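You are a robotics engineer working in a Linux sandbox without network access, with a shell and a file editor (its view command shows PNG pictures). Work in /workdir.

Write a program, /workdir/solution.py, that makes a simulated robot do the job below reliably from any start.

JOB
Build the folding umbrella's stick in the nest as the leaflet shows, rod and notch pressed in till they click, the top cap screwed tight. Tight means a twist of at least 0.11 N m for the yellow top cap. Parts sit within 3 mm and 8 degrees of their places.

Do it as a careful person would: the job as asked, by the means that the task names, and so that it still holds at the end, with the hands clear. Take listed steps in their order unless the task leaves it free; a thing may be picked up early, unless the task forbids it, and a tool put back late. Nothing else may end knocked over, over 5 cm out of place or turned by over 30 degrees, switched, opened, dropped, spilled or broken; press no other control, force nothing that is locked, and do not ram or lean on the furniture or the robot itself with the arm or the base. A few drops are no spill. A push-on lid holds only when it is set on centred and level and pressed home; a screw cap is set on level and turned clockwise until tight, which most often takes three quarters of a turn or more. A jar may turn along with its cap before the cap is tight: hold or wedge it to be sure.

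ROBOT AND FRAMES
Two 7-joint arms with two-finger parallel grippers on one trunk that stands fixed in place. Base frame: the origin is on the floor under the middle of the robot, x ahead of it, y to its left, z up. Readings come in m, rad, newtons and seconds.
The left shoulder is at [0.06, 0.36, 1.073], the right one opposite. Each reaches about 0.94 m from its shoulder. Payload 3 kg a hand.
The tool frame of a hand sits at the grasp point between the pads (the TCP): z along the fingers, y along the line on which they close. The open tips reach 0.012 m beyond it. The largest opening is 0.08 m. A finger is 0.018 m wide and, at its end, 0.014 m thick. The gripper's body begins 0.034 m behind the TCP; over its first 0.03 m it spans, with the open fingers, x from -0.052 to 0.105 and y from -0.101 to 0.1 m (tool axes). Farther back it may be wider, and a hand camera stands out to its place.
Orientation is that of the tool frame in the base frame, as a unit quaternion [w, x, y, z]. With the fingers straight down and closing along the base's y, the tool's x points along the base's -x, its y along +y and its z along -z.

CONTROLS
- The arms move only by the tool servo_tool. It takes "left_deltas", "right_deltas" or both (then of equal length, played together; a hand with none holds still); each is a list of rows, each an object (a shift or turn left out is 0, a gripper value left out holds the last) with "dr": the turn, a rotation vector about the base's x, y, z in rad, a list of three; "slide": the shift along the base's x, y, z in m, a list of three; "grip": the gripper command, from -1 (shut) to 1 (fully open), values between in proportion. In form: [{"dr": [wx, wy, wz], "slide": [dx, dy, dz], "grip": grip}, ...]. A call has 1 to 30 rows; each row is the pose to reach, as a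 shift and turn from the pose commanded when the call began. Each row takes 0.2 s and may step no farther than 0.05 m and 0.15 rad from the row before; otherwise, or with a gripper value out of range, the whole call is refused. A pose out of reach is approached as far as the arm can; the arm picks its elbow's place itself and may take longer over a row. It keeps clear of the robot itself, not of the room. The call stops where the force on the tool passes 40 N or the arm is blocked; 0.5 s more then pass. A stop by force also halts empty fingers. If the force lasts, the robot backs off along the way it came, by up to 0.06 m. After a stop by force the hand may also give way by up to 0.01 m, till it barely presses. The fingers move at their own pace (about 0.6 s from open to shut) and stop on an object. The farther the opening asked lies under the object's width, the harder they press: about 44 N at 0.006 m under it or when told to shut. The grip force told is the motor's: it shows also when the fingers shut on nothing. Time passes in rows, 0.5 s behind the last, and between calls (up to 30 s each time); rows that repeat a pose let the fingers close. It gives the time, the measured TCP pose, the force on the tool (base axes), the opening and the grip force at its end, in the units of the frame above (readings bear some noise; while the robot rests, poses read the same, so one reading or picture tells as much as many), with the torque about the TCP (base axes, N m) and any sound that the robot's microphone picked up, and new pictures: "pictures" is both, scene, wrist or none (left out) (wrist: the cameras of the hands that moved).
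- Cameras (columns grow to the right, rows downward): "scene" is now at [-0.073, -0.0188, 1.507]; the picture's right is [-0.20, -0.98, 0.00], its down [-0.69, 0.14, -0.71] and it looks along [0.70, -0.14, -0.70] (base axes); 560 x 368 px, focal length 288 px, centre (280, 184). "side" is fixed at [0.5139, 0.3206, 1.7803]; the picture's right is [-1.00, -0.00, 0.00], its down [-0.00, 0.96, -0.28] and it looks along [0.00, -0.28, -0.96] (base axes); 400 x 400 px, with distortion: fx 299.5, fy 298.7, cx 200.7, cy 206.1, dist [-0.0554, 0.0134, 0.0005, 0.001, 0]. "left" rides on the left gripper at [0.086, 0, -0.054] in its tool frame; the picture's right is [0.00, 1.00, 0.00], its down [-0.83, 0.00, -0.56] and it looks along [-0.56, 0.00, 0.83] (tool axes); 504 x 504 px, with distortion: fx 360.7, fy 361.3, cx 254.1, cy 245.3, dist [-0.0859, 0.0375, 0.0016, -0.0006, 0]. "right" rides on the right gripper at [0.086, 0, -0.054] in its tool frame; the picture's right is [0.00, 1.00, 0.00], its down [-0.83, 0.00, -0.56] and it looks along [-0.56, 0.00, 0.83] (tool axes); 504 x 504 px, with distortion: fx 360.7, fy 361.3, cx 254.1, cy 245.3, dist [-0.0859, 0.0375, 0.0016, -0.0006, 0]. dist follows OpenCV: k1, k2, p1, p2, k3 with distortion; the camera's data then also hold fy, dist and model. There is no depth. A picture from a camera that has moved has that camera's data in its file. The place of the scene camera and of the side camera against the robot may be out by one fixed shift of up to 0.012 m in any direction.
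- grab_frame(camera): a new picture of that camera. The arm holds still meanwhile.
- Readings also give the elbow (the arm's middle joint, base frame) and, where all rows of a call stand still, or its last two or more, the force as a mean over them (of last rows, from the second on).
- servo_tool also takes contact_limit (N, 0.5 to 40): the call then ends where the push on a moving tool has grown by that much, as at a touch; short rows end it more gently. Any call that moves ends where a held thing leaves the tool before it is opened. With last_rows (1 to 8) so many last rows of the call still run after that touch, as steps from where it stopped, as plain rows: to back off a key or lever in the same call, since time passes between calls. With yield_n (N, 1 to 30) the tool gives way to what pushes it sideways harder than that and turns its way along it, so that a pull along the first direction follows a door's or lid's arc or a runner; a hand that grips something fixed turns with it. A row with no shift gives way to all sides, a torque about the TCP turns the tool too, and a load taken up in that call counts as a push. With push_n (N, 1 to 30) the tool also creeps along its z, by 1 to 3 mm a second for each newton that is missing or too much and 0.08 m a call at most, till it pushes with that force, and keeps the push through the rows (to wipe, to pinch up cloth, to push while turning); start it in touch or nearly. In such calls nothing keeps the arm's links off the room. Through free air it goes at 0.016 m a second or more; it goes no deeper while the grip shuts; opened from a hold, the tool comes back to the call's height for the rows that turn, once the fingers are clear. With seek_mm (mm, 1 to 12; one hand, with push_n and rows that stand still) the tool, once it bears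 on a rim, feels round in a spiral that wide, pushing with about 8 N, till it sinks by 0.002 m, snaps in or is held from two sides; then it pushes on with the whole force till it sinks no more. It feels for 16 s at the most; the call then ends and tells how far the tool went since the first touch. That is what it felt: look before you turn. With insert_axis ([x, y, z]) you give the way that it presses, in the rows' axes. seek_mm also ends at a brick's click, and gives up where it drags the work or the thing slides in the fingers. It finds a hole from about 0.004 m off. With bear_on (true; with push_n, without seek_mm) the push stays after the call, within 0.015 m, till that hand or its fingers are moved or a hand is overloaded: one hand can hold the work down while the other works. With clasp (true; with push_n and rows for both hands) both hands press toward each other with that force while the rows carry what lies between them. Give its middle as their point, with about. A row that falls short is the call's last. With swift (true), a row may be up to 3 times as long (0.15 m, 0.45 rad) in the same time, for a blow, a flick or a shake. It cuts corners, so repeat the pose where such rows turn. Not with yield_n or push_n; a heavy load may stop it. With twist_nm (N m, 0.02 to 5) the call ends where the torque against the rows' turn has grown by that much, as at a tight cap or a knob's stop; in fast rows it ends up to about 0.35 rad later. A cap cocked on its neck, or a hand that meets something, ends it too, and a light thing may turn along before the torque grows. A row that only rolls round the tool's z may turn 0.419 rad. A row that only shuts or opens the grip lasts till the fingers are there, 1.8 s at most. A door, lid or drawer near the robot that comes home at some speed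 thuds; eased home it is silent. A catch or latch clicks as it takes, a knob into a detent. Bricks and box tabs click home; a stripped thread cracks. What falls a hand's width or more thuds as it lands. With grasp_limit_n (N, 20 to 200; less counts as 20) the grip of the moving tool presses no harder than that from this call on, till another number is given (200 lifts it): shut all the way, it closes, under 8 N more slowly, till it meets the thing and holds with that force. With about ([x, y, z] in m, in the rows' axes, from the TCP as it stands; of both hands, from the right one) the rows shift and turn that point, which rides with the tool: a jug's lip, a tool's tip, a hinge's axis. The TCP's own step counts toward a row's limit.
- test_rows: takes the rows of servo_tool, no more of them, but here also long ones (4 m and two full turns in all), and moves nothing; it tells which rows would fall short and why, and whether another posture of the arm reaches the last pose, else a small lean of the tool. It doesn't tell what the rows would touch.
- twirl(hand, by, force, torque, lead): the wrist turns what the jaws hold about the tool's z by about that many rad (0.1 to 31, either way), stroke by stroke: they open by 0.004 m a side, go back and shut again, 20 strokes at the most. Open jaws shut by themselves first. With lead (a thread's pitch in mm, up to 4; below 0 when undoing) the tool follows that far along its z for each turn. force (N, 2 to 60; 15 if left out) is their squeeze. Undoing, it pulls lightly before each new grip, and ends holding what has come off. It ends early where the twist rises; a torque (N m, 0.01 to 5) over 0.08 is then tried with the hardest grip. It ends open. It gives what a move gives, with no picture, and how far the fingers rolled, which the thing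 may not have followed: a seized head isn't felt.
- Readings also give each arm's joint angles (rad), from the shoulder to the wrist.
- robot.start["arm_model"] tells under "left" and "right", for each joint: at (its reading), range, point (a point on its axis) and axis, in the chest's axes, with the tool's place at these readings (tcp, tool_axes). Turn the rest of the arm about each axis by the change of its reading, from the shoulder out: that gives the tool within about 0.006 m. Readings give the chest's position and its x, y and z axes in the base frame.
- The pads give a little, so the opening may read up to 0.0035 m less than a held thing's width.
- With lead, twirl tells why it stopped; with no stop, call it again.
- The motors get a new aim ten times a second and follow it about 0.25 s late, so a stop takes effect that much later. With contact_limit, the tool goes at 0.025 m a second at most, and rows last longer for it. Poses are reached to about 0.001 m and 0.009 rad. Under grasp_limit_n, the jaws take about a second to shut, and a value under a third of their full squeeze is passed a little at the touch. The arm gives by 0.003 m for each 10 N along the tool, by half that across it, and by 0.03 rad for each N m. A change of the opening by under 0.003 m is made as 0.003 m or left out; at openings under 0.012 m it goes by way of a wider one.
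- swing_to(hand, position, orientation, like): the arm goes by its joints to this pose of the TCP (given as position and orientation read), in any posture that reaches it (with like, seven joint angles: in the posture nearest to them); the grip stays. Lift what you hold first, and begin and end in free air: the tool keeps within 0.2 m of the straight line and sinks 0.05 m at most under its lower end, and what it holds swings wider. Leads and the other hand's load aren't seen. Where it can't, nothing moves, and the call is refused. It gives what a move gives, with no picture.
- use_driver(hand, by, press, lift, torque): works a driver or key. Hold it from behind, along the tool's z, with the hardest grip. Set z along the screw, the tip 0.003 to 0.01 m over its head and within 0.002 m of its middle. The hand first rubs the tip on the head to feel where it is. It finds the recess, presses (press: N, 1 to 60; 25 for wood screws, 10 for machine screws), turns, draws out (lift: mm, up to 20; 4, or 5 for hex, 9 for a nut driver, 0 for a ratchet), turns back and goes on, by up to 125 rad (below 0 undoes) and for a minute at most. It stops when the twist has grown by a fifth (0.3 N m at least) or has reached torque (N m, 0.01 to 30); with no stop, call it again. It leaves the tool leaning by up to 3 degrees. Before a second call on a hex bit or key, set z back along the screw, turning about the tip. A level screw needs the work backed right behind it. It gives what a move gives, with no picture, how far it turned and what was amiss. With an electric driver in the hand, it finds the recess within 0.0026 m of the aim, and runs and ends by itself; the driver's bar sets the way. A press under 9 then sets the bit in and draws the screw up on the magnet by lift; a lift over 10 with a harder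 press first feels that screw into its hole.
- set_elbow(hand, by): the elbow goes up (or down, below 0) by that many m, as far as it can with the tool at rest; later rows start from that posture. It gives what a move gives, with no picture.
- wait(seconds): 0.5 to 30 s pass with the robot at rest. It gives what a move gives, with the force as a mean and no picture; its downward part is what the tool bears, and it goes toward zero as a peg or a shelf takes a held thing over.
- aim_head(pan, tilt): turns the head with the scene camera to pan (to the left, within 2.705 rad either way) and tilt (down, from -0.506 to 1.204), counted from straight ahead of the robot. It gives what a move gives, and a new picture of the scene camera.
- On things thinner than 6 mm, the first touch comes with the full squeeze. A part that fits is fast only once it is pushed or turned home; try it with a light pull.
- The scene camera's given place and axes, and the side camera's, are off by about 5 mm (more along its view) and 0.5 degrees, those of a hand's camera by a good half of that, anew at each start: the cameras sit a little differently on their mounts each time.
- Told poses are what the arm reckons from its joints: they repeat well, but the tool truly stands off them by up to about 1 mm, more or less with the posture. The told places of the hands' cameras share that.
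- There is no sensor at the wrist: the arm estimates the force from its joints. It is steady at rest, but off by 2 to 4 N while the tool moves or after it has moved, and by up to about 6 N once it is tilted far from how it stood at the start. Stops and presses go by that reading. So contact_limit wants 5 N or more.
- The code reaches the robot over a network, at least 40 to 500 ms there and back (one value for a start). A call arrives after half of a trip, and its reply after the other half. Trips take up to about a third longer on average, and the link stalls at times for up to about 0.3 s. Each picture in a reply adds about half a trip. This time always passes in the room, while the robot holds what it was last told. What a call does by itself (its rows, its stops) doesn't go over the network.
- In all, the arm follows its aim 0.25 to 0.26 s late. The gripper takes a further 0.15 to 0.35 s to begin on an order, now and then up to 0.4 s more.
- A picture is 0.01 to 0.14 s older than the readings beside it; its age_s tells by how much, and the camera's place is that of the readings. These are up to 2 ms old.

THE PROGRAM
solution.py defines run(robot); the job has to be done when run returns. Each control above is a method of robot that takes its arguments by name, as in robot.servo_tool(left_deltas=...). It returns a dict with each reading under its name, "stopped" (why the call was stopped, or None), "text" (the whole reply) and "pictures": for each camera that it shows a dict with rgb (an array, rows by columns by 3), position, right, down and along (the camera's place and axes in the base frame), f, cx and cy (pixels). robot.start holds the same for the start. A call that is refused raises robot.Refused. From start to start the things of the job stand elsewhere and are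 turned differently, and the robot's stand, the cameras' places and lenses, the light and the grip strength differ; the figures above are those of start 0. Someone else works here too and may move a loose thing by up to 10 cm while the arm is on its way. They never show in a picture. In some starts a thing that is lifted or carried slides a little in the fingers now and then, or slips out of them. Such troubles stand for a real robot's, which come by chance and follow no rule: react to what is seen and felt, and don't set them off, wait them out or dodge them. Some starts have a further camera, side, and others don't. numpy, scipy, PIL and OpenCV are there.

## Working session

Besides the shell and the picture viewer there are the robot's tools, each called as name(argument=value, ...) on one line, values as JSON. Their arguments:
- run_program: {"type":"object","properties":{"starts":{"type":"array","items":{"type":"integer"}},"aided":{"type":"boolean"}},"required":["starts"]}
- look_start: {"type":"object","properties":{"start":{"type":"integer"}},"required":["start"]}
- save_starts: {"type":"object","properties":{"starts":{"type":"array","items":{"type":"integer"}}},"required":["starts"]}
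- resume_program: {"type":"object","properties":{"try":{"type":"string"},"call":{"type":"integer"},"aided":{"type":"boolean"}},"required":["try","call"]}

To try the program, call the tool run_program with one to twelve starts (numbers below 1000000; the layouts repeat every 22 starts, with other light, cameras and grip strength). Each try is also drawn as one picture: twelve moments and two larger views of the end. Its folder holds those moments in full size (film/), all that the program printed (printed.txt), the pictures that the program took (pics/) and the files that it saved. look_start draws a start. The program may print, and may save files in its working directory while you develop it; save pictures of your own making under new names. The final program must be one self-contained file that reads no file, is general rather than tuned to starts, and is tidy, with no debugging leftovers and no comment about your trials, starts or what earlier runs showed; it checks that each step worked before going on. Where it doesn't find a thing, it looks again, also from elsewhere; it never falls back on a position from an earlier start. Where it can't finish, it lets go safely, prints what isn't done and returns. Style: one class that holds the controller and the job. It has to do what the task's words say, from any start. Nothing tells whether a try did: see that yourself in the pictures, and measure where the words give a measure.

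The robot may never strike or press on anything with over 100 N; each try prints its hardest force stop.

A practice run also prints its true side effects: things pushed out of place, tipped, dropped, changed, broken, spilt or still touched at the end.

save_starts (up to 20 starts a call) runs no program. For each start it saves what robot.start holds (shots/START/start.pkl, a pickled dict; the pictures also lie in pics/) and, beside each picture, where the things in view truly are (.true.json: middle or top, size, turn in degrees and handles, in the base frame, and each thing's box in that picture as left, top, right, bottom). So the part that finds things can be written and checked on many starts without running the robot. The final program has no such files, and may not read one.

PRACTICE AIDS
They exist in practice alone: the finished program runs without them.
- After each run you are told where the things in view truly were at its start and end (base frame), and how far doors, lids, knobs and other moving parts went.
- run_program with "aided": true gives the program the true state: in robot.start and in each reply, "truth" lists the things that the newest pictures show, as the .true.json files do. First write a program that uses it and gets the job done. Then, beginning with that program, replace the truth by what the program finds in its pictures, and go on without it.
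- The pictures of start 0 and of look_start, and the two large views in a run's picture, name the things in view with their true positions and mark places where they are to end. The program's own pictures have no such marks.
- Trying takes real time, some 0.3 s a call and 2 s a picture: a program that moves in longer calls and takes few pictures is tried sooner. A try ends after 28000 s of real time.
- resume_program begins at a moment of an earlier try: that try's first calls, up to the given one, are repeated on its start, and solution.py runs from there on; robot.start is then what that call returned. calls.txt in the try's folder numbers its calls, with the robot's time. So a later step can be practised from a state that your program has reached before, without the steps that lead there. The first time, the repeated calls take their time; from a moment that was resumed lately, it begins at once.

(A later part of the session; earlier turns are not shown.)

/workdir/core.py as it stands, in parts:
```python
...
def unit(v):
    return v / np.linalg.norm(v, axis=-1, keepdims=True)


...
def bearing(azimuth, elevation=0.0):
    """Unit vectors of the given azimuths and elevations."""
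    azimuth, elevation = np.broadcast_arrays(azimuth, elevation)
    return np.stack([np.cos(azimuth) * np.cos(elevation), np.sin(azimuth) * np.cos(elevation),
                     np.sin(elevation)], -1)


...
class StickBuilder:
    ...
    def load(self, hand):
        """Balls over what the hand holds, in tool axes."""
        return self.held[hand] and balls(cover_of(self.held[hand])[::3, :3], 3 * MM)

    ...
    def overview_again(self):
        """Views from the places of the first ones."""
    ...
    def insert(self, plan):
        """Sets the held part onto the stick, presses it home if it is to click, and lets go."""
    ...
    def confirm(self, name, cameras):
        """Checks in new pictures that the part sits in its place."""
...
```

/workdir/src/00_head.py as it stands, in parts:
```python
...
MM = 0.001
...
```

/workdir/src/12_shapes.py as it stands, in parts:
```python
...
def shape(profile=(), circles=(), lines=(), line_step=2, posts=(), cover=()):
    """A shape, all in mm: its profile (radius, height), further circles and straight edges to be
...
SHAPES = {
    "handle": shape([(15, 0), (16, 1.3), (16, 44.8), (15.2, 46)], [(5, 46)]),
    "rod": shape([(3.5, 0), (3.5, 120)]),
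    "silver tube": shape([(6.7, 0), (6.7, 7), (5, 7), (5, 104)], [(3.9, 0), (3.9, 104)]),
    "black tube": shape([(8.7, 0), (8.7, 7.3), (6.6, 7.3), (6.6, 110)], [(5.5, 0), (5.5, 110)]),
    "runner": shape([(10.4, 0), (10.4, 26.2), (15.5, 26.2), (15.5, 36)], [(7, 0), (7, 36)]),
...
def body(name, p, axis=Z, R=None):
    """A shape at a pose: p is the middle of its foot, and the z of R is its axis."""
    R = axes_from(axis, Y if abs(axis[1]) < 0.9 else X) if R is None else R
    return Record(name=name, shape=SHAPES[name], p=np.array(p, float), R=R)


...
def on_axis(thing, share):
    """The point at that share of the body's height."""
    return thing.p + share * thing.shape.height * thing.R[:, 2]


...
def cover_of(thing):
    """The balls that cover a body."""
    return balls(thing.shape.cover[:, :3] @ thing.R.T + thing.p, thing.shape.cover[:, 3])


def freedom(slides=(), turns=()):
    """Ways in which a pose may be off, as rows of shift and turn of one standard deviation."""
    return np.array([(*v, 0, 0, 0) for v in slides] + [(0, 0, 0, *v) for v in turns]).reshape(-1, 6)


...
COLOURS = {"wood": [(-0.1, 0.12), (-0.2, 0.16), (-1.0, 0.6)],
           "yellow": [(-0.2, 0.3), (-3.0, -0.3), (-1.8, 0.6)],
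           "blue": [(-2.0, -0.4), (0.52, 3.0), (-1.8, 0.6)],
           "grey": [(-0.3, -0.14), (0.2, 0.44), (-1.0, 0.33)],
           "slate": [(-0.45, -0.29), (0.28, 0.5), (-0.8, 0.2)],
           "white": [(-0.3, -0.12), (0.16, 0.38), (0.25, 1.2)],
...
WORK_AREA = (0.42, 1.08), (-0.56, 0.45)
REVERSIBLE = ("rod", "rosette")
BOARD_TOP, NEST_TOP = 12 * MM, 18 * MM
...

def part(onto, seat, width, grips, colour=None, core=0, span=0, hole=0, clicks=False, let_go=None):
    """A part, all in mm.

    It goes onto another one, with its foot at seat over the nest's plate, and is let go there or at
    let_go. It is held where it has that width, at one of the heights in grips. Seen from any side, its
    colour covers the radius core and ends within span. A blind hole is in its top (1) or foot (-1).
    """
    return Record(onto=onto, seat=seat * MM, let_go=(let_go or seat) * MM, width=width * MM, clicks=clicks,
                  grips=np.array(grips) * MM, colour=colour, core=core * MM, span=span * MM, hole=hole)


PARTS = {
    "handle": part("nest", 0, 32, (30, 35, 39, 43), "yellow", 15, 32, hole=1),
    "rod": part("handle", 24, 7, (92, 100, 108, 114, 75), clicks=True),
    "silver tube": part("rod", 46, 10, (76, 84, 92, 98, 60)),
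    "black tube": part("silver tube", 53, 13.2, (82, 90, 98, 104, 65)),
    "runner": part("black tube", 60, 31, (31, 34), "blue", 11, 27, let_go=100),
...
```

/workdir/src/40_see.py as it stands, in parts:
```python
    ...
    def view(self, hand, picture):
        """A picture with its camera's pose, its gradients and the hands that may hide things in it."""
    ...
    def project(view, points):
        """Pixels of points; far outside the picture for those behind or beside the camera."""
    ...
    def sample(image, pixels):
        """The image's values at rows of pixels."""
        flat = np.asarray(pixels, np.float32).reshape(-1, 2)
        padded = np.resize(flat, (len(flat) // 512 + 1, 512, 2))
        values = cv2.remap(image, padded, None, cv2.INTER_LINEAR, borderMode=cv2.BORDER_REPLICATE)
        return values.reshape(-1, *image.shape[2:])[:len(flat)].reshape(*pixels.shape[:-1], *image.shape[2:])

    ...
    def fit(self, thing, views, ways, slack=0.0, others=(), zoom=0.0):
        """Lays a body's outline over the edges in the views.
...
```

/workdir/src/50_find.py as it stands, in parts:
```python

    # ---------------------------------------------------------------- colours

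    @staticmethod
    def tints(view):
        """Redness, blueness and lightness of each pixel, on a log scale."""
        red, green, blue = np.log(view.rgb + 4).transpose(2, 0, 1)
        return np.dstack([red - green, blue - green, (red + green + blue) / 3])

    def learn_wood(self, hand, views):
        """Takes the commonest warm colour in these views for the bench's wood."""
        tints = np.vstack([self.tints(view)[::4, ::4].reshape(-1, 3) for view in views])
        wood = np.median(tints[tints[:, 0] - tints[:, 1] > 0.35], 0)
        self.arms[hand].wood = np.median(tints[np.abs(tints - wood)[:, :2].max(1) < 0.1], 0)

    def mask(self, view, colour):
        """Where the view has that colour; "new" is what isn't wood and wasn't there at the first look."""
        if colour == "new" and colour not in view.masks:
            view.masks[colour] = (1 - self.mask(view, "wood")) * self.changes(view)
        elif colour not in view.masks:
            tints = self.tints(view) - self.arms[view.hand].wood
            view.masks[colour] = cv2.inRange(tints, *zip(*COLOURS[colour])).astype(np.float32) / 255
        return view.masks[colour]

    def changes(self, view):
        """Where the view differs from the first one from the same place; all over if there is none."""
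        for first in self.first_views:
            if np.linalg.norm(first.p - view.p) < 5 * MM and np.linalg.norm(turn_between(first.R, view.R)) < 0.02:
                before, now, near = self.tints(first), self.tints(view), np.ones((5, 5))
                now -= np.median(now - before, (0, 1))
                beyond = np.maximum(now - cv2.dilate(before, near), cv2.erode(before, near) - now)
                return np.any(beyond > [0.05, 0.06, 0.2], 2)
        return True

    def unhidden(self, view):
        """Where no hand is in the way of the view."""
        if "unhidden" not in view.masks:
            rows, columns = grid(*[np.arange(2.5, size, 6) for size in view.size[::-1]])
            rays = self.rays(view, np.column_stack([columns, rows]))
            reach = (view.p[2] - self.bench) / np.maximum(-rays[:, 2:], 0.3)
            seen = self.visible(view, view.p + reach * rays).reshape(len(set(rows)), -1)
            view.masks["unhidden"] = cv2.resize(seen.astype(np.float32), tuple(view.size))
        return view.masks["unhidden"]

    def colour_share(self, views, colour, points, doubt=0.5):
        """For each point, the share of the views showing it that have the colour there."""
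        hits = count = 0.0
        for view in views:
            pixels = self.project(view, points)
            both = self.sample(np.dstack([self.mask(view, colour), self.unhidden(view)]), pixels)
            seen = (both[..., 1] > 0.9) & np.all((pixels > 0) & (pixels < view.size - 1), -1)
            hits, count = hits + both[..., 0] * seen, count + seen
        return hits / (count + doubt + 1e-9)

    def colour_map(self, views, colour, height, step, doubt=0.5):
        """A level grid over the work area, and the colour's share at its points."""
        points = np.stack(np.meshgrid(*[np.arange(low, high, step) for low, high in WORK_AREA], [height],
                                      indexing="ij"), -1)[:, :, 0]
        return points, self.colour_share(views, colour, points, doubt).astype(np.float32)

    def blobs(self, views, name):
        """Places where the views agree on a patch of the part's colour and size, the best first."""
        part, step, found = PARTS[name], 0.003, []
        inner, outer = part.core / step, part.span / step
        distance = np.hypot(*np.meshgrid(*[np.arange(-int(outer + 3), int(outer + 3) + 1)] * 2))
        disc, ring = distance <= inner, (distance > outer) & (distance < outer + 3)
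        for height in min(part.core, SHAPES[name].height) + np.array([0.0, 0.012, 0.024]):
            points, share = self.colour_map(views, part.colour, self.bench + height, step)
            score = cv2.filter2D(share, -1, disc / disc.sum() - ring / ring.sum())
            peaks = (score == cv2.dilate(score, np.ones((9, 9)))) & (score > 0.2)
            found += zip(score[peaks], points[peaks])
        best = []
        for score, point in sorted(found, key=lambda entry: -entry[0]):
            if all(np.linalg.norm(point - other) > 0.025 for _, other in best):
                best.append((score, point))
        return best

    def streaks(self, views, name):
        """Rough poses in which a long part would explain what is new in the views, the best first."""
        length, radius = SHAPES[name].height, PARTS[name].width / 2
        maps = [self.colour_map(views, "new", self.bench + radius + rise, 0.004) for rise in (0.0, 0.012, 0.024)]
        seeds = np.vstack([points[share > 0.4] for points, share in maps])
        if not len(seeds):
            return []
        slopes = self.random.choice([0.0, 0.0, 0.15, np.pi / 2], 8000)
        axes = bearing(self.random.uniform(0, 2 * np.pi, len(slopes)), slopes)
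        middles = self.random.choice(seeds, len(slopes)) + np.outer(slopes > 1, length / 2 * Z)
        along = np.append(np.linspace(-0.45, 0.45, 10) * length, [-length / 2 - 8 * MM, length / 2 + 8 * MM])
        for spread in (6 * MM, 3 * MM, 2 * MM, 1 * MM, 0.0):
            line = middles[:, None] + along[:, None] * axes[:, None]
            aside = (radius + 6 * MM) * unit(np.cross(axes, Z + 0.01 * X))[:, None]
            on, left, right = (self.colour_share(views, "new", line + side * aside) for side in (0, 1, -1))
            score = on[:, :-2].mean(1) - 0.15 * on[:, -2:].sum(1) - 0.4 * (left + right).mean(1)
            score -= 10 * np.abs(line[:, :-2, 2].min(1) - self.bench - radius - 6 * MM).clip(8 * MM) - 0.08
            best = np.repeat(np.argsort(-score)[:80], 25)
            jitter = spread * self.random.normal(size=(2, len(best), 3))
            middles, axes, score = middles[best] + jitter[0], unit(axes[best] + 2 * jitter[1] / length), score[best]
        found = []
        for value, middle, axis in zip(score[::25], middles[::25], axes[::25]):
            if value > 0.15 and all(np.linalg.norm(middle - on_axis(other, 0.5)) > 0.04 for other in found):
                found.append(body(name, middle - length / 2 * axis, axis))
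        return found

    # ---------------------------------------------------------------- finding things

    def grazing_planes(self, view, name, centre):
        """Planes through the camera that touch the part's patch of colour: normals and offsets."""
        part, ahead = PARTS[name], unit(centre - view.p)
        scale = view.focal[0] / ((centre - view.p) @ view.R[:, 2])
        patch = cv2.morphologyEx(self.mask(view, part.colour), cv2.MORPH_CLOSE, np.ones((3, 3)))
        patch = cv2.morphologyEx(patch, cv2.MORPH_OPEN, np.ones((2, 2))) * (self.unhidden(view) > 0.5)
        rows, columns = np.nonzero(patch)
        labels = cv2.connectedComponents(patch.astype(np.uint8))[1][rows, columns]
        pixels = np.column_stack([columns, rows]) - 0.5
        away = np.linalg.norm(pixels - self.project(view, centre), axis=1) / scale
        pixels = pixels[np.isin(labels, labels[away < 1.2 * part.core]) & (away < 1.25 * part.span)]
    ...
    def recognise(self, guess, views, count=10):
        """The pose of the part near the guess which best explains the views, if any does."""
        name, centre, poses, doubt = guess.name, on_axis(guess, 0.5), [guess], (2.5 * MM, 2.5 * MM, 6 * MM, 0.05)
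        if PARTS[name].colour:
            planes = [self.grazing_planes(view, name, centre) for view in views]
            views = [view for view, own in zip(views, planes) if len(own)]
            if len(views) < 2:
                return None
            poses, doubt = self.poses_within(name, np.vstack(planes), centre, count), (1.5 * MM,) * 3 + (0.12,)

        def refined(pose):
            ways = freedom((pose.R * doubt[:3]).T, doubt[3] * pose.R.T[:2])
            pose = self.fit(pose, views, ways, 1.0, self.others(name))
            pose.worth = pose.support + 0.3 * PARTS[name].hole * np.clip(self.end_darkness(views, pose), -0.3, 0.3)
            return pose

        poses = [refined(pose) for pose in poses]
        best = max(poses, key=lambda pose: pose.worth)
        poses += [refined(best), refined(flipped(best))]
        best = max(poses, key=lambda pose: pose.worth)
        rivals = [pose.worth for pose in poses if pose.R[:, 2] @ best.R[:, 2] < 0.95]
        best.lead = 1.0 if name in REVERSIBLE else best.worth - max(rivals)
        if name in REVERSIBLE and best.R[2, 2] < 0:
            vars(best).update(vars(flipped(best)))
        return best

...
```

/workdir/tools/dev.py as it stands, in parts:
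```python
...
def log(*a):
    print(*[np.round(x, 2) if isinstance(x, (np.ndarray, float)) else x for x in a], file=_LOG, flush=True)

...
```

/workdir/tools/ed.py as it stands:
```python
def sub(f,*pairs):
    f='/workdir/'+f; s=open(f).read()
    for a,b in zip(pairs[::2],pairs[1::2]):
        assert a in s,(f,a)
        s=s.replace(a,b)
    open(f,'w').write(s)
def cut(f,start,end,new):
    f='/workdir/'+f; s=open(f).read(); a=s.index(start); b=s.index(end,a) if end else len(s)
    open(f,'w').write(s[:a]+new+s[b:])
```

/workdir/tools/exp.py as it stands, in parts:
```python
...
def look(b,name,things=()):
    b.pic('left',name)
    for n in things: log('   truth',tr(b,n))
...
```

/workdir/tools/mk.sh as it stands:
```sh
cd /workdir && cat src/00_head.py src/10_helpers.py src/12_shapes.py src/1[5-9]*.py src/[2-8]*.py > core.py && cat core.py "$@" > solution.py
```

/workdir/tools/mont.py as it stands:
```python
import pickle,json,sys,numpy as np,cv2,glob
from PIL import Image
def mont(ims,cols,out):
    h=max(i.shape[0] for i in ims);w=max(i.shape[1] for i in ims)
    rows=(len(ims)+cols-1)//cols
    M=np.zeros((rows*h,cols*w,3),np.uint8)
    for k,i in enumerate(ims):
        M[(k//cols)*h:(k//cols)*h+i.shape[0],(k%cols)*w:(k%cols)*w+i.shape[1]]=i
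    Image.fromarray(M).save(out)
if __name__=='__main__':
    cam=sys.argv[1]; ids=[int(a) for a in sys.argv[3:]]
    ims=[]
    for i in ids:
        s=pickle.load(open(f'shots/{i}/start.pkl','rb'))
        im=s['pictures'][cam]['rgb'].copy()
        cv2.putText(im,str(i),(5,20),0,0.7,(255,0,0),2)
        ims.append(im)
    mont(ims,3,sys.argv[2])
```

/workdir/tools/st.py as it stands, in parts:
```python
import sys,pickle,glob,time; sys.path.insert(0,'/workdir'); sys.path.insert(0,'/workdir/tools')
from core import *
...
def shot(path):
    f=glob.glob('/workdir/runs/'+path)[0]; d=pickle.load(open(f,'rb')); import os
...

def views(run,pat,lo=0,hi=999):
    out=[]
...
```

View /workdir/v/a.png

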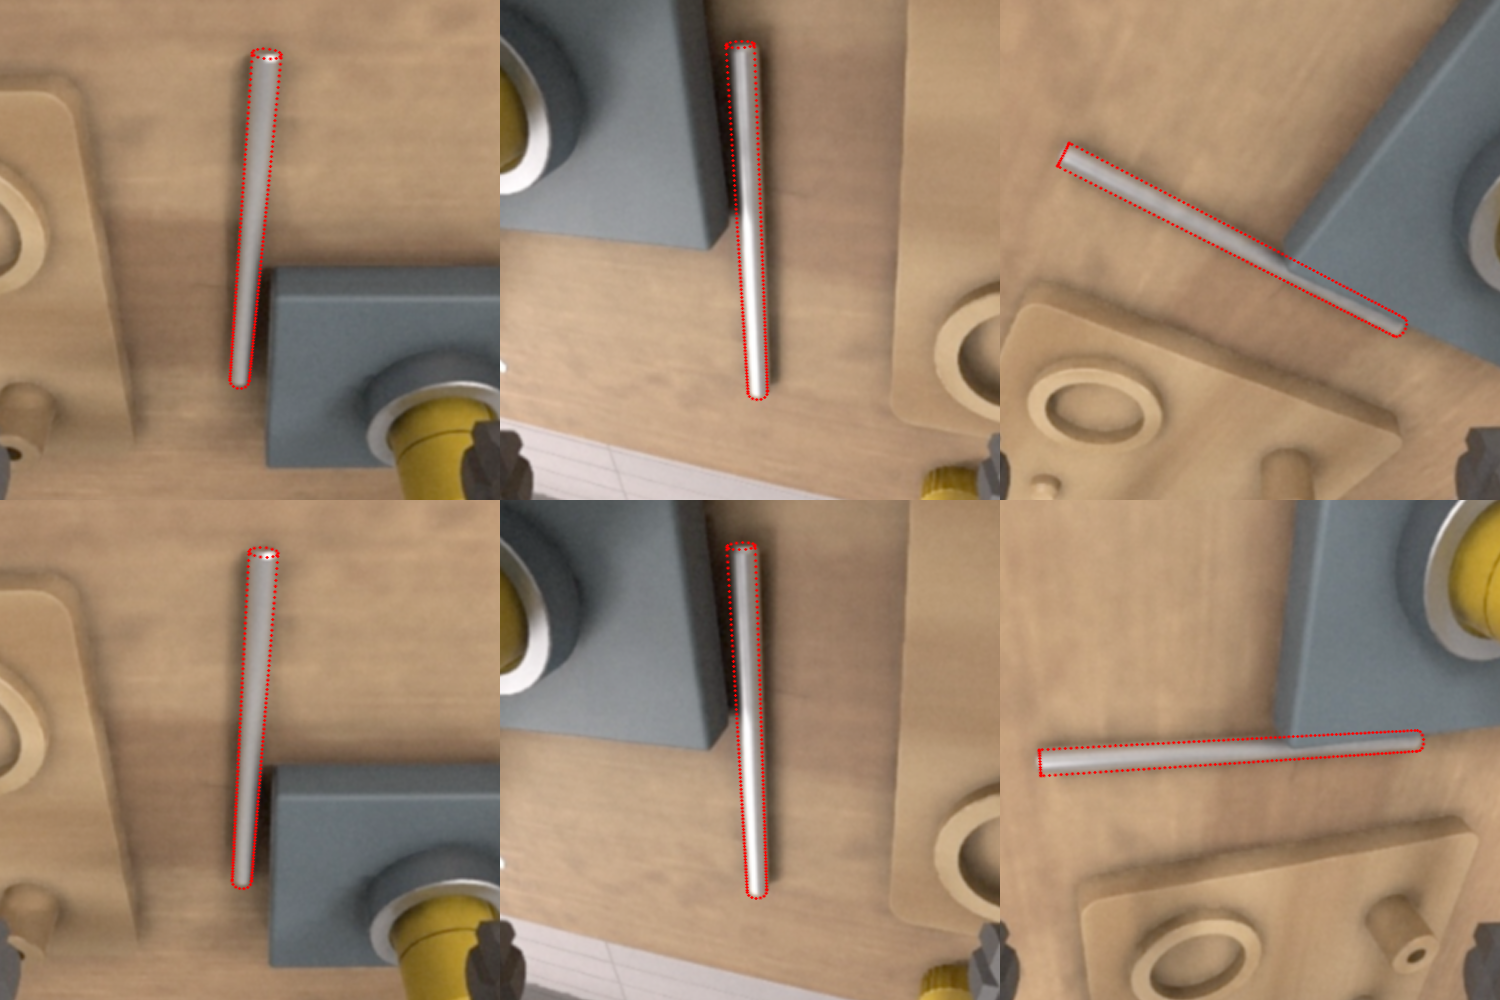

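```bash
cd /workdir && cat > /tmp/e.py <<'E'
import sys; sys.path.insert(0,'/workdir/tools')
from ed import *
cut('src/50_find.py','    def mask(self, view, colour):','    def unhidden(', '''    def mask(self, view, colour):
        """Where the view has that colour; "new" is what isn't wood and can't be accounted for."""
        if colour == "new" and colour not in view.masks:
            view.masks[colour] = (1 - self.mask(view, "wood")) * self.changes(view)
        elif colour not in view.masks:
            tints = self.tints(view) - self.arms[view.hand].wood
            view.masks[colour] = cv2.inRange(tints, *zip(*COLOURS[colour])).astype(np.float32) / 255
        return view.masks[colour]

    def changes(self, view):
        """Where the view differs from the first one from the same place, the known parts left aside."""
        first = min(self.first_views, key=lambda first: np.linalg.norm(first.p - view.p))
        before, now, near = self.tints(first), self.tints(view), np.ones((5, 5))
        now -= np.median(now - before, (0, 1))
        beyond = np.maximum(now - cv2.dilate(before, near), cv2.erode(before, near) - now)
        known = np.zeros(now.shape[:2], np.uint8)
        for name in self.bodies.keys() & PARTS.keys():
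            pixels = self.project(view, cover_of(self.bodies[name])[:, :3])
            cv2.fillConvexPoly(known, cv2.convexHull(pixels.astype(np.int32)), 1)
        return np.any(beyond > [0.05, 0.06, 0.2], 2) & (cv2.dilate(known, near) == 0)

''')
cut('src/50_find.py','    def streaks(self','    # ------', '''    def streaks(self, views, name):
        """Rough poses in which a long part would explain what is new in the views, the best first."""
        length, radius = SHAPES[name].height, PARTS[name].width / 2
        found = []
        for height, slopes, top_weight in ((radius, [0.0, 0.0, 0.1, 0.25], 0.1), (length, [np.pi / 2], 0.5)):
            maps = [self.colour_map(views, "new", self.bench + height + rise, 0.003) for rise in (0, 0.012, 0.02)]
            seeds = np.vstack([points[share > 0.3] for points, share in maps])
            if len(seeds):
                axes = bearing(self.random.uniform(0, 2 * np.pi, 6000), self.random.choice(slopes, 6000))
                middles = self.random.choice(seeds, len(axes)) - (height == length) * length / 2 * Z
                found += self.best_streaks(views, name, middles, axes, top_weight)
        best = []
        for score, middle, axis in sorted(found, key=lambda entry: -entry[0]):
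            if score > 0.15 and all(np.linalg.norm(middle - on_axis(other, 0.5)) > 0.04 for _, other in best):
                best.append((score, body(name, middle - length / 2 * axis, axis)))
        return best

    def best_streaks(self, views, name, middles, axes, top_weight):
        """Refines the likeliest of these poses of a long part. Gives their scores, middles and axes.

        A bright part that stands upright mirrors the wood, so that its top has to count for more.
        """
        length, radius = SHAPES[name].height, PARTS[name].width / 2
        along = np.append(np.linspace(-0.47, 0.49, 10) * length, [-length / 2 - 9 * MM, length / 2 + 15 * MM])
        weights = np.array([(1 - top_weight) / 9] * 9 + [top_weight, -0.15, -0.15])
        for spread in (6 * MM, 3 * MM, 2 * MM, 1 * MM, 0.0):
            line = middles[:, None] + along[:, None] * axes[:, None]
            aside = (radius + 6 * MM) * unit(np.cross(axes, Z + 0.01 * X))[:, None]
            on, left, right = (self.colour_share(views, "new", line + side * aside) for side in (0, 1, -1))
            over_bench = line[:, :-2, 2].min(1) - self.bench - radius
            score = on @ weights - 0.4 * (left + right) @ np.abs(weights)
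            score -= 10 * np.maximum(np.abs(over_bench - 8 * MM) - 10 * MM, 0)
            best = np.repeat(np.argsort(-score)[:80], 25)
            jitter = spread * self.random.normal(size=(2, len(best), 3))
            middles, axes, score = middles[best] + jitter[0], unit(axes[best] + 2 * jitter[1] / length), score[best]
        return list(zip(score[::25], middles[::25], axes[::25]))

''')
E
python3 /tmp/e.py && sh tools/mk.sh tools/dev.py && cat >> tools/st.py <<'E'
def firsts(b,run):
    b.first_views=pickle.load(open(glob.glob(f'/workdir/runs/{run}/state_*_handle.pkl')[0],'rb'))['first_views']
    for v in b.first_views: v.rgb=v.rgb.astype(np.float32)
E
cat > /tmp/a.py <<'E'
import sys; sys.path.insert(0,'/workdir/tools')
from st import *
for run,lo,hi in (('022_start16',120,141),('022_start13',68,87),('022_start13',174,196)):
    b,v=views(run,'shot_*overview_again.pkl',lo,hi); firsts(b,run); print(b.T['thin inner rod'], list(b.bodies))
    t0=time.time()
    for s,t in b.streaks(v,'rod'):
        r=b.recognise(t,v)
        print(round(s,2),on_axis(t,.5),t.R[:,2],'->',on_axis(r,.5),r.R[:,2],round(r.support,2))
    print(time.time()-t0)
E
python3 /tmp/a.py
```

```text
{'name': 'thin inner rod', 'centre': [0.68, 0.057, 0.78], 'size': [0.007, 0.007, 0.12], 'yaw': -82.0, 'tilt': 0, 'foot_top_z': [0.72, 0.84]} ['nest', 'board', 'leaflet', 'silver tube', 'black tube', 'rosette', 'runner', 'notch', 'cap', 'handle']
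0.57 [0.682 0.067 0.78 ] [-0.022 -0.153  0.988] -> [0.681 0.06  0.779] [-0.012 -0.04   0.999] 0.43
0.34 [ 1.005 -0.279  0.745] [-0.811  0.141  0.568] -> [ 1.002 -0.277  0.753] [-0.849  0.04   0.527] 0.2
3.6957101821899414
{'name': 'thin inner rod', 'centre': [0.677, 0.146, 0.78], 'size': [0.007, 0.007, 0.12], 'yaw': -90.0, 'tilt': 0, 'foot_top_z': [0.72, 0.84]} ['nest', 'board', 'leaflet', 'silver tube', 'black tube', 'rosette', 'runner', 'notch', 'cap', 'handle']
0.35 [1.    0.122 0.78 ] [-0.03  -0.066  0.997] -> [1.    0.121 0.784] [-0.038 -0.054  0.998] 0.19
0.35 [0.515 0.172 0.794] [ 0.086 -0.255  0.963] -> [0.516 0.172 0.796] [ 0.077 -0.175  0.982] 0.12
0.35 [ 1.009 -0.013  0.731] [-0.651 -0.743  0.156] -> [ 1.007 -0.019  0.736] [-0.649 -0.724  0.234] 0.13
0.26 [1.017 0.03  0.736] [-0.227 -0.963  0.146] -> [1.019 0.023 0.741] [-0.229 -0.966  0.118] 0.18
0.26 [ 0.994 -0.129  0.746] [ 0.099 -0.993 -0.061] -> [ 0.995 -0.132  0.746] [-0.085  0.995  0.061] 0.13
3.4855926036834717
{'name': 'thin inner rod', 'centre': [0.619, 0.168, 0.724], 'size': [0.007, 0.007, 0.12], 'yaw': -93.0, 'tilt': 90, 'foot_top_z': [0.719, 0.728]} ['nest', 'board', 'leaflet', 'silver tube', 'black tube', 'rosette', 'runner', 'notch', 'cap', 'handle']
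0.8 [0.62  0.168 0.73 ] [-0.998  0.055  0.02 ] -> [0.617 0.162 0.726] [ 0.997 -0.073  0.027] 0.64
0.51 [0.587 0.183 0.795] [0.277 0.112 0.954] -> [0.586 0.184 0.794] [0.266 0.092 0.96 ] 0.19
3.0659167766571045
```

```bash
cd /workdir && cat > /tmp/a.py <<'E'
import sys; sys.path.insert(0,'/workdir/tools')
from st import *
b,v=views('022_start13','shot_*overview_again.pkl',68,87); firsts(b,'022_start13')
ims=[]
for x in v:
    im=x.rgb.astype(np.uint8).copy(); m=b.mask(x,'new')>0; im[m]=(255,0,255)
    for z in (.72,.84):
        u=b.project(x,np.array([.677,.146,z])); cv2.circle(im,(int(u[0]),int(u[1])),10,(0,255,0),1)
    ims.append(im)
mont(ims,3,'/workdir/v/a.png')
E
python3 /tmp/a.py
```

```text
(no output)
```

View /workdir/v/a.png

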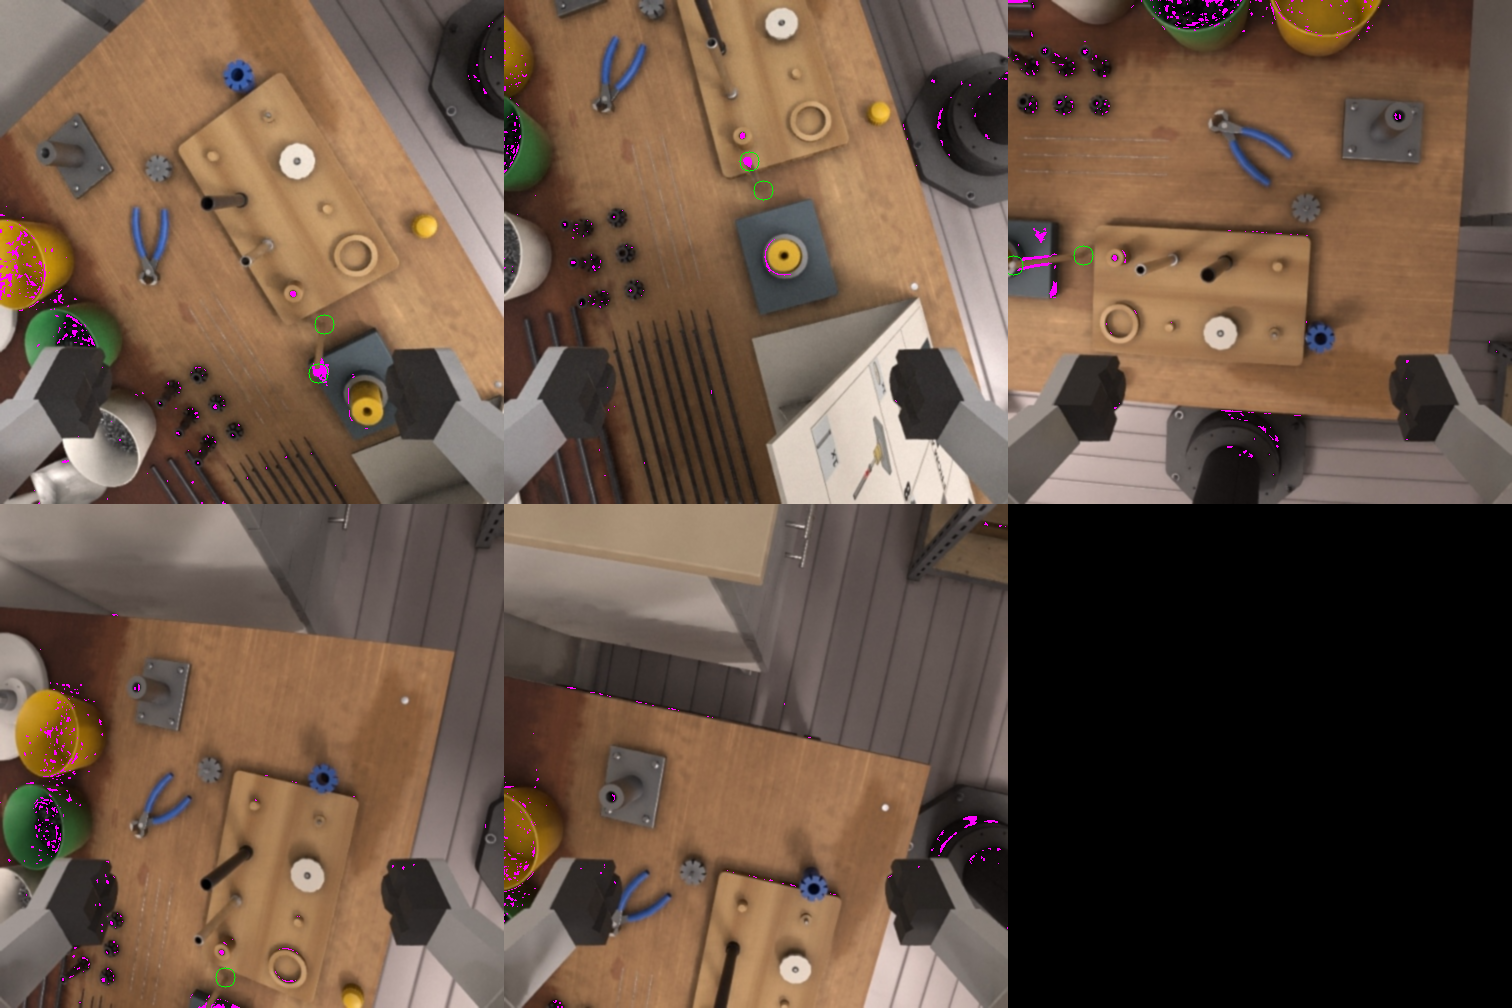

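```bash
cd /workdir && cat > /tmp/e.py <<'E'
import sys; sys.path.insert(0,'/workdir/tools')
from ed import *
cut('src/50_find.py','    @staticmethod\n    def tints','    def learn_wood(', '''    @staticmethod
    def tints(view, floor=4):
        """Redness, blueness and lightness of each pixel, on a log scale that flattens below the floor."""
        red, green, blue = np.log(view.rgb + floor).transpose(2, 0, 1)
        return np.dstack([red - green, blue - green, (red + green + blue) / 3])

''')
cut('src/50_find.py','    def mask(self, view, colour):','    def unhidden(', '''    def mask(self, view, colour):
        """Where the view has that colour; "new" is what isn't wood and wasn't there at the first look."""
        if colour == "new" and colour not in view.masks:
            view.masks[colour] = self.changes(view)
        elif colour not in view.masks:
            tints = self.tints(view) - self.arms[view.hand].wood
            view.masks[colour] = cv2.inRange(tints, *zip(*COLOURS[colour])).astype(np.float32) / 255
        return view.masks[colour]

    def changes(self, view):
        """Where the view differs from the first one from its place; not a number on the known parts."""
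        first = min(self.first_views, key=lambda first: np.linalg.norm(first.p - view.p))
        before, now, near = self.tints(first, 25), self.tints(view, 25), np.ones((5, 5))
        now -= np.median(now - before, (0, 1))
        beyond = np.maximum(now - cv2.dilate(before, near), cv2.erode(before, near) - now)
        changed = np.any(beyond > [0.04, 0.05, 0.15], 2) * (1 - self.mask(view, "wood"))
        changed, known = cv2.morphologyEx(changed, cv2.MORPH_OPEN, np.ones((3, 3))), np.zeros(now.shape[:2], np.uint8)
        for name in self.bodies.keys() & PARTS.keys():
            pixels = self.project(view, cover_of(self.bodies[name])[:, :3])
            cv2.fillConvexPoly(known, cv2.convexHull(pixels.astype(np.int32)), 1)
        changed[cv2.dilate(known, near) > 0] = np.nan
        return changed

''')
cut('src/50_find.py','    def colour_share(self','    def colour_map(', '''    def colour_share(self, views, colour, points, doubt=0.5):
        """For each point, the share of the views showing it that have the colour there."""
        hits = count = 0.0
        for view in views:
            pixels = self.project(view, points)
            both = self.sample(np.dstack([self.mask(view, colour), self.unhidden(view)]), pixels)
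            seen = (both[..., 0] >= 0) & (both[..., 1] > 0.9) & np.all((pixels > 0) & (pixels < view.size - 1), -1)
            hits, count = hits + np.where(seen, both[..., 0], 0), count + seen
        return hits / (count + doubt + 1e-9)

''')
cut('src/50_find.py','    def blobs(self','    # ------', '''    def blobs(self, views, name):
        """Places where the views agree on a patch of the part's colour and size, the best first.

        For a long part the patch is its top, were it standing upright.
        """
        part, step, found = PARTS[name], 0.003, []
        inner, outer = part.core / step, part.span / step
        distance = np.hypot(*np.meshgrid(*[np.arange(-int(outer + 3), int(outer + 3) + 1)] * 2))
        disc, ring = distance <= inner, (distance > outer) & (distance < outer + 3)
        lowest = SHAPES[name].height if name in LONG else min(part.core, SHAPES[name].height)
        for height in lowest + np.arange(0, 0.025, 0.006 if name in LONG else 0.012):
            points, share = self.colour_map(views, part.colour, self.bench + height, step)
            score = cv2.filter2D(share, -1, disc / disc.sum() - ring / ring.sum())
            peaks = (score == cv2.dilate(score, np.ones((9, 9)))) & (score > 0.2)
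            found += zip(score[peaks], points[peaks])
        best = []
        for score, point in sorted(found, key=lambda entry: -entry[0]):
            if all(np.linalg.norm(point - other) > 0.025 for _, other in best):
                best.append((score, point))
        return best

    def streaks(self, views, name):
        """Rough poses in which a lying long part would explain what is new in the views, the best first."""
        length, radius = SHAPES[name].height, PARTS[name].width / 2
        maps = [self.colour_map(views, "new", self.bench + radius + rise, 0.004) for rise in (0.0, 0.012, 0.024)]
        seeds = np.vstack([points[share > 0.3] for points, share in maps])
        if not len(seeds):
            return []
        slopes = self.random.choice([0.0, 0.0, 0.0, 0.1, 0.25, 0.5], 8000)
        middles = self.random.choice(seeds, len(slopes))
        axes = bearing(self.random.uniform(0, 2 * np.pi, len(slopes)), slopes)
        along = np.append(np.linspace(-0.45, 0.45, 10) * length, [-length / 2 - 8 * MM, length / 2 + 8 * MM])
        for spread in (6 * MM, 3 * MM, 2 * MM, 1 * MM, 0.0):
            line = middles[:, None] + along[:, None] * axes[:, None]
            aside = (radius + 6 * MM) * unit(np.cross(axes, Z))[:, None]
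            on, left, right = (self.colour_share(views, "new", line + side * aside) for side in (0, 1, -1))
            score = on[:, :-2].mean(1) - 0.15 * on[:, -2:].sum(1) - 0.4 * (left + right).mean(1)
            score -= 10 * np.abs(line[:, :-2, 2].min(1) - self.bench - radius - 8 * MM).clip(10 * MM) - 0.1
            best = np.repeat(np.argsort(-score)[:80], 25)
            jitter = spread * self.random.normal(size=(2, len(best), 3))
            middles, axes, score = middles[best] + jitter[0], unit(axes[best] + 2 * jitter[1] / length), score[best]
        found = []
        for value, middle, axis in zip(score[::25], middles[::25], axes[::25]):
            if value > 0.15 and all(np.linalg.norm(middle - on_axis(other, 0.5)) > 0.04 for _, other in found):
                found.append((value, body(name, middle - length / 2 * axis, axis)))
        return found

''')
sub('src/50_find.py','        if PARTS[name].colour:\n            planes','        if name not in LONG:\n            planes')
sub('src/12_shapes.py','REVERSIBLE = ("rod", "rosette")','LONG = ("rod", "silver tube", "black tube")\nREVERSIBLE = ("rod", "rosette")',
 'def part(onto, seat, width, grips, colour=None, core=0, span=0,','def part(onto, seat, width, grips, colour="new", core=3.5, span=9,')
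E
python3 /tmp/e.py && sh tools/mk.sh tools/dev.py && cat > /tmp/a.py <<'E'
import sys; sys.path.insert(0,'/workdir/tools')
from st import *
for run,lo,hi in (('022_start16',120,141),('022_start13',68,87),('022_start13',174,196)):
    b,v=views(run,'shot_*overview_again.pkl',lo,hi); firsts(b,run); print(b.T['thin inner rod'])
    t0=time.time()
    for s,t in b.streaks(v,'rod')+[(s,body('rod',p-.12*Z)) for s,p in b.blobs(v,'rod')]:
        r=b.recognise(t,v)
        print(round(s,2),on_axis(t,.5),t.R[:,2],'->',on_axis(r,.5),r.R[:,2],round(r.support,2))
    print(time.time()-t0)
E
python3 /tmp/a.py
```

```text
{'name': 'thin inner rod', 'centre': [0.68, 0.057, 0.78], 'size': [0.007, 0.007, 0.12], 'yaw': -82.0, 'tilt': 0, 'foot_top_z': [0.72, 0.84]}
0.52 [ 1.062 -0.207  0.75 ] [-0.807  0.081  0.584] -> [ 1.062 -0.207  0.75 ] [-0.794  0.136  0.592] 0.21
0.48 [ 1.006 -0.278  0.749] [-0.767  0.199  0.61 ] -> [ 0.998 -0.278  0.753] [-0.815  0.099  0.571] 0.18
0.58 [0.681 0.055 0.779] [0. 0. 1.] -> [0.681 0.056 0.779] [-0.008  0.003  1.   ] 0.49
0.27 [ 0.945 -0.2    0.779] [0. 0. 1.] -> [ 0.945 -0.2    0.783] [-0.013 -0.051  0.999] 0.07
0.23 [0.684 0.046 0.803] [0. 0. 1.] -> [0.683 0.045 0.803] [-0.01  -0.012  1.   ] 0.34
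0.21 [ 0.915 -0.2    0.803] [0. 0. 1.] -> [ 0.911 -0.197  0.808] [-0.047  0.099  0.994] 0.11
4.259054183959961
{'name': 'thin inner rod', 'centre': [0.677, 0.146, 0.78], 'size': [0.007, 0.007, 0.12], 'yaw': -90.0, 'tilt': 0, 'foot_top_z': [0.72, 0.84]}
0.32 [ 1.002 -0.083  0.751] [-0.846  0.116  0.521] -> [ 0.998 -0.078  0.75 ] [-0.87   0.125  0.477] 0.21
0.56 [0.678 0.145 0.781] [0. 0. 1.] -> [0.678 0.145 0.782] [-0.005  0.002  1.   ] 0.54
0.38 [0.663 0.136 0.805] [0. 0. 1.] -> [0.673 0.136 0.803] [-0.01   0.001  1.   ] 0.37
0.33 [ 0.912 -0.065  0.793] [0. 0. 1.] -> [ 0.92  -0.062  0.788] [0.109 0.076 0.991] 0.13
0.29 [0.705 0.121 0.781] [0. 0. 1.] -> [0.707 0.125 0.775] [-0.022 -0.025  0.999] 0.14
0.29 [0.708 0.103 0.805] [0. 0. 1.] -> [0.707 0.101 0.809] [-0.136 -0.068  0.988] 0.25
0.27 [0.957 0.109 0.805] [0. 0. 1.] -> [0.958 0.108 0.803] [-0.003  0.067  0.998] 0.14
0.23 [0.66  0.1   0.793] [0. 0. 1.] -> [0.662 0.099 0.793] [-0.056  0.022  0.998] 0.16
0.22 [0.993 0.118 0.781] [0. 0. 1.] -> [0.994 0.117 0.782] [-0.094  0.018  0.995] 0.16
0.21 [ 0.87  -0.113  0.781] [0. 0. 1.] -> [ 0.869 -0.112  0.775] [-0.006  0.022  1.   ] 0.07
0.2 [ 0.849 -0.101  0.805] [0. 0. 1.] -> [ 0.846 -0.104  0.804] [-0.098 -0.079  0.992] 0.12
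7.10870885848999
{'name': 'thin inner rod', 'centre': [0.619, 0.168, 0.724], 'size': [0.007, 0.007, 0.12], 'yaw': -93.0, 'tilt': 90, 'foot_top_z': [0.719, 0.728]}
0.83 [0.619 0.166 0.731] [ 0.998 -0.064 -0.022] -> [0.617 0.162 0.726] [ 0.995 -0.085  0.051] 0.64
0.62 [0.666 0.187 0.781] [0. 0. 1.] -> [0.669 0.186 0.781] [0.044 0.02  0.999] 0.14
0.51 [0.597 0.19  0.787] [0. 0. 1.] -> [0.601 0.187 0.792] [-0.054  0.049  0.997] 0.16
0.47 [0.636 0.187 0.781] [0. 0. 1.] -> [0.63  0.19  0.782] [ 0.098 -0.011  0.995] 0.23
0.47 [0.99  0.118 0.781] [0. 0. 1.] -> [0.988 0.117 0.782] [0.    0.022 1.   ] 0.16
0.35 [0.957 0.109 0.805] [0. 0. 1.] -> [0.956 0.107 0.809] [-0.076  0.012  0.997] 0.18
0.34 [0.669 0.091 0.799] [0. 0. 1.] -> [0.669 0.091 0.797] [ 0.046 -0.074  0.996] 0.14
0.31 [ 0.684 -0.128  0.805] [0. 0. 1.] -> [ 0.682 -0.131  0.811] [-0.021  0.005  1.   ] 0.15
0.31 [0.57  0.13  0.781] [0. 0. 1.] -> [0.568 0.126 0.783] [-0.043  0.005  0.999] 0.15
0.31 [0.621 0.049 0.805] [0. 0. 1.] -> [0.619 0.047 0.808] [-0.118  0.069  0.991] 0.15
0.3 [0.573 0.118 0.805] [0. 0. 1.] -> [0.572 0.12  0.802] [ 0.006 -0.01   1.   ] 0.14
0.28 [0.705 0.118 0.787] [0. 0. 1.] -> [0.704 0.121 0.788] [-0.112  0.01   0.994] 0.16
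0.25 [0.621 0.091 0.799] [0. 0. 1.] -> [0.624 0.09  0.795] [-0.007 -0.016  1.   ] 0.16
0.24 [0.672 0.148 0.781] [0. 0. 1.] -> [0.673 0.15  0.776] [-0.078  0.004  0.997] 0.11
0.22 [ 0.726 -0.161  0.781] [0. 0. 1.] -> [ 0.728 -0.163  0.78 ] [-0.04   0.034  0.999] 0.14
0.22 [0.663 0.136 0.805] [0. 0. 1.] -> [0.662 0.134 0.798] [-0.022  0.045  0.999] 0.08
0.21 [0.645 0.121 0.793] [0. 0. 1.] -> [0.643 0.118 0.794] [ 0.048 -0.02   0.999] 0.13
0.2 [0.633 0.067 0.787] [0. 0. 1.] -> [0.634 0.07  0.788] [ 0.062 -0.058  0.996] 0.15
0.2 [0.606 0.121 0.799] [0. 0. 1.] -> [0.603 0.122 0.8  ] [ 0.053 -0.06   0.997] 0.15
9.986115217208862
```

```bash
cd /workdir && cat > /tmp/a.py <<'E'
import sys; sys.path.insert(0,'/workdir/tools')
from st import *
for run in ('020_start0','020_start11','019_start8','020_start8'):
  for f in sorted(glob.glob(f'/workdir/runs/{run}/shot_*confirm.pkl'))[1:4]:
    b,v=shot(f.split('/runs/')[1]); out=[]
    for name in LONG:
        g=body(name,b.bodies['handle'].p*[1,1,0]+(b.bodies['nest'].p[2]+PARTS[name].seat)*Z)
        r=b.fit(g,v,freedom(np.diag([1,1,1.5])*MM,[.01*X,.01*Y]),1.0,[b.bodies['handle']])
        r2=b.fit(g,v,freedom(np.diag([2.5,2.5,6])*MM,[.05*X,.05*Y]),1.0,[b.bodies['handle']])
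        out.append(f'{name[:3]} {r.support:.2f} {r2.support:.2f}')
    print(run,list(PARTS)[len(b.done)],'|',' | '.join(out))
E
python3 /tmp/a.py
```

```text
020_start0 silver tube | rod 0.62 0.62 | sil 0.28 0.22 | bla 0.23 0.23
020_start0 black tube | rod 0.33 0.36 | sil 0.48 0.49 | bla 0.24 0.24
020_start0 runner | rod 0.35 0.36 | sil 0.32 0.26 | bla 0.56 0.56
020_start11 silver tube | rod 0.49 0.49 | sil 0.31 0.31 | bla 0.28 0.30
020_start11 black tube | rod 0.39 0.41 | sil 0.51 0.51 | bla 0.26 0.26
020_start11 runner | rod 0.37 0.37 | sil 0.33 0.34 | bla 0.55 0.55
020_start8 silver tube | rod 0.60 0.60 | sil 0.27 0.27 | bla 0.21 0.24
```

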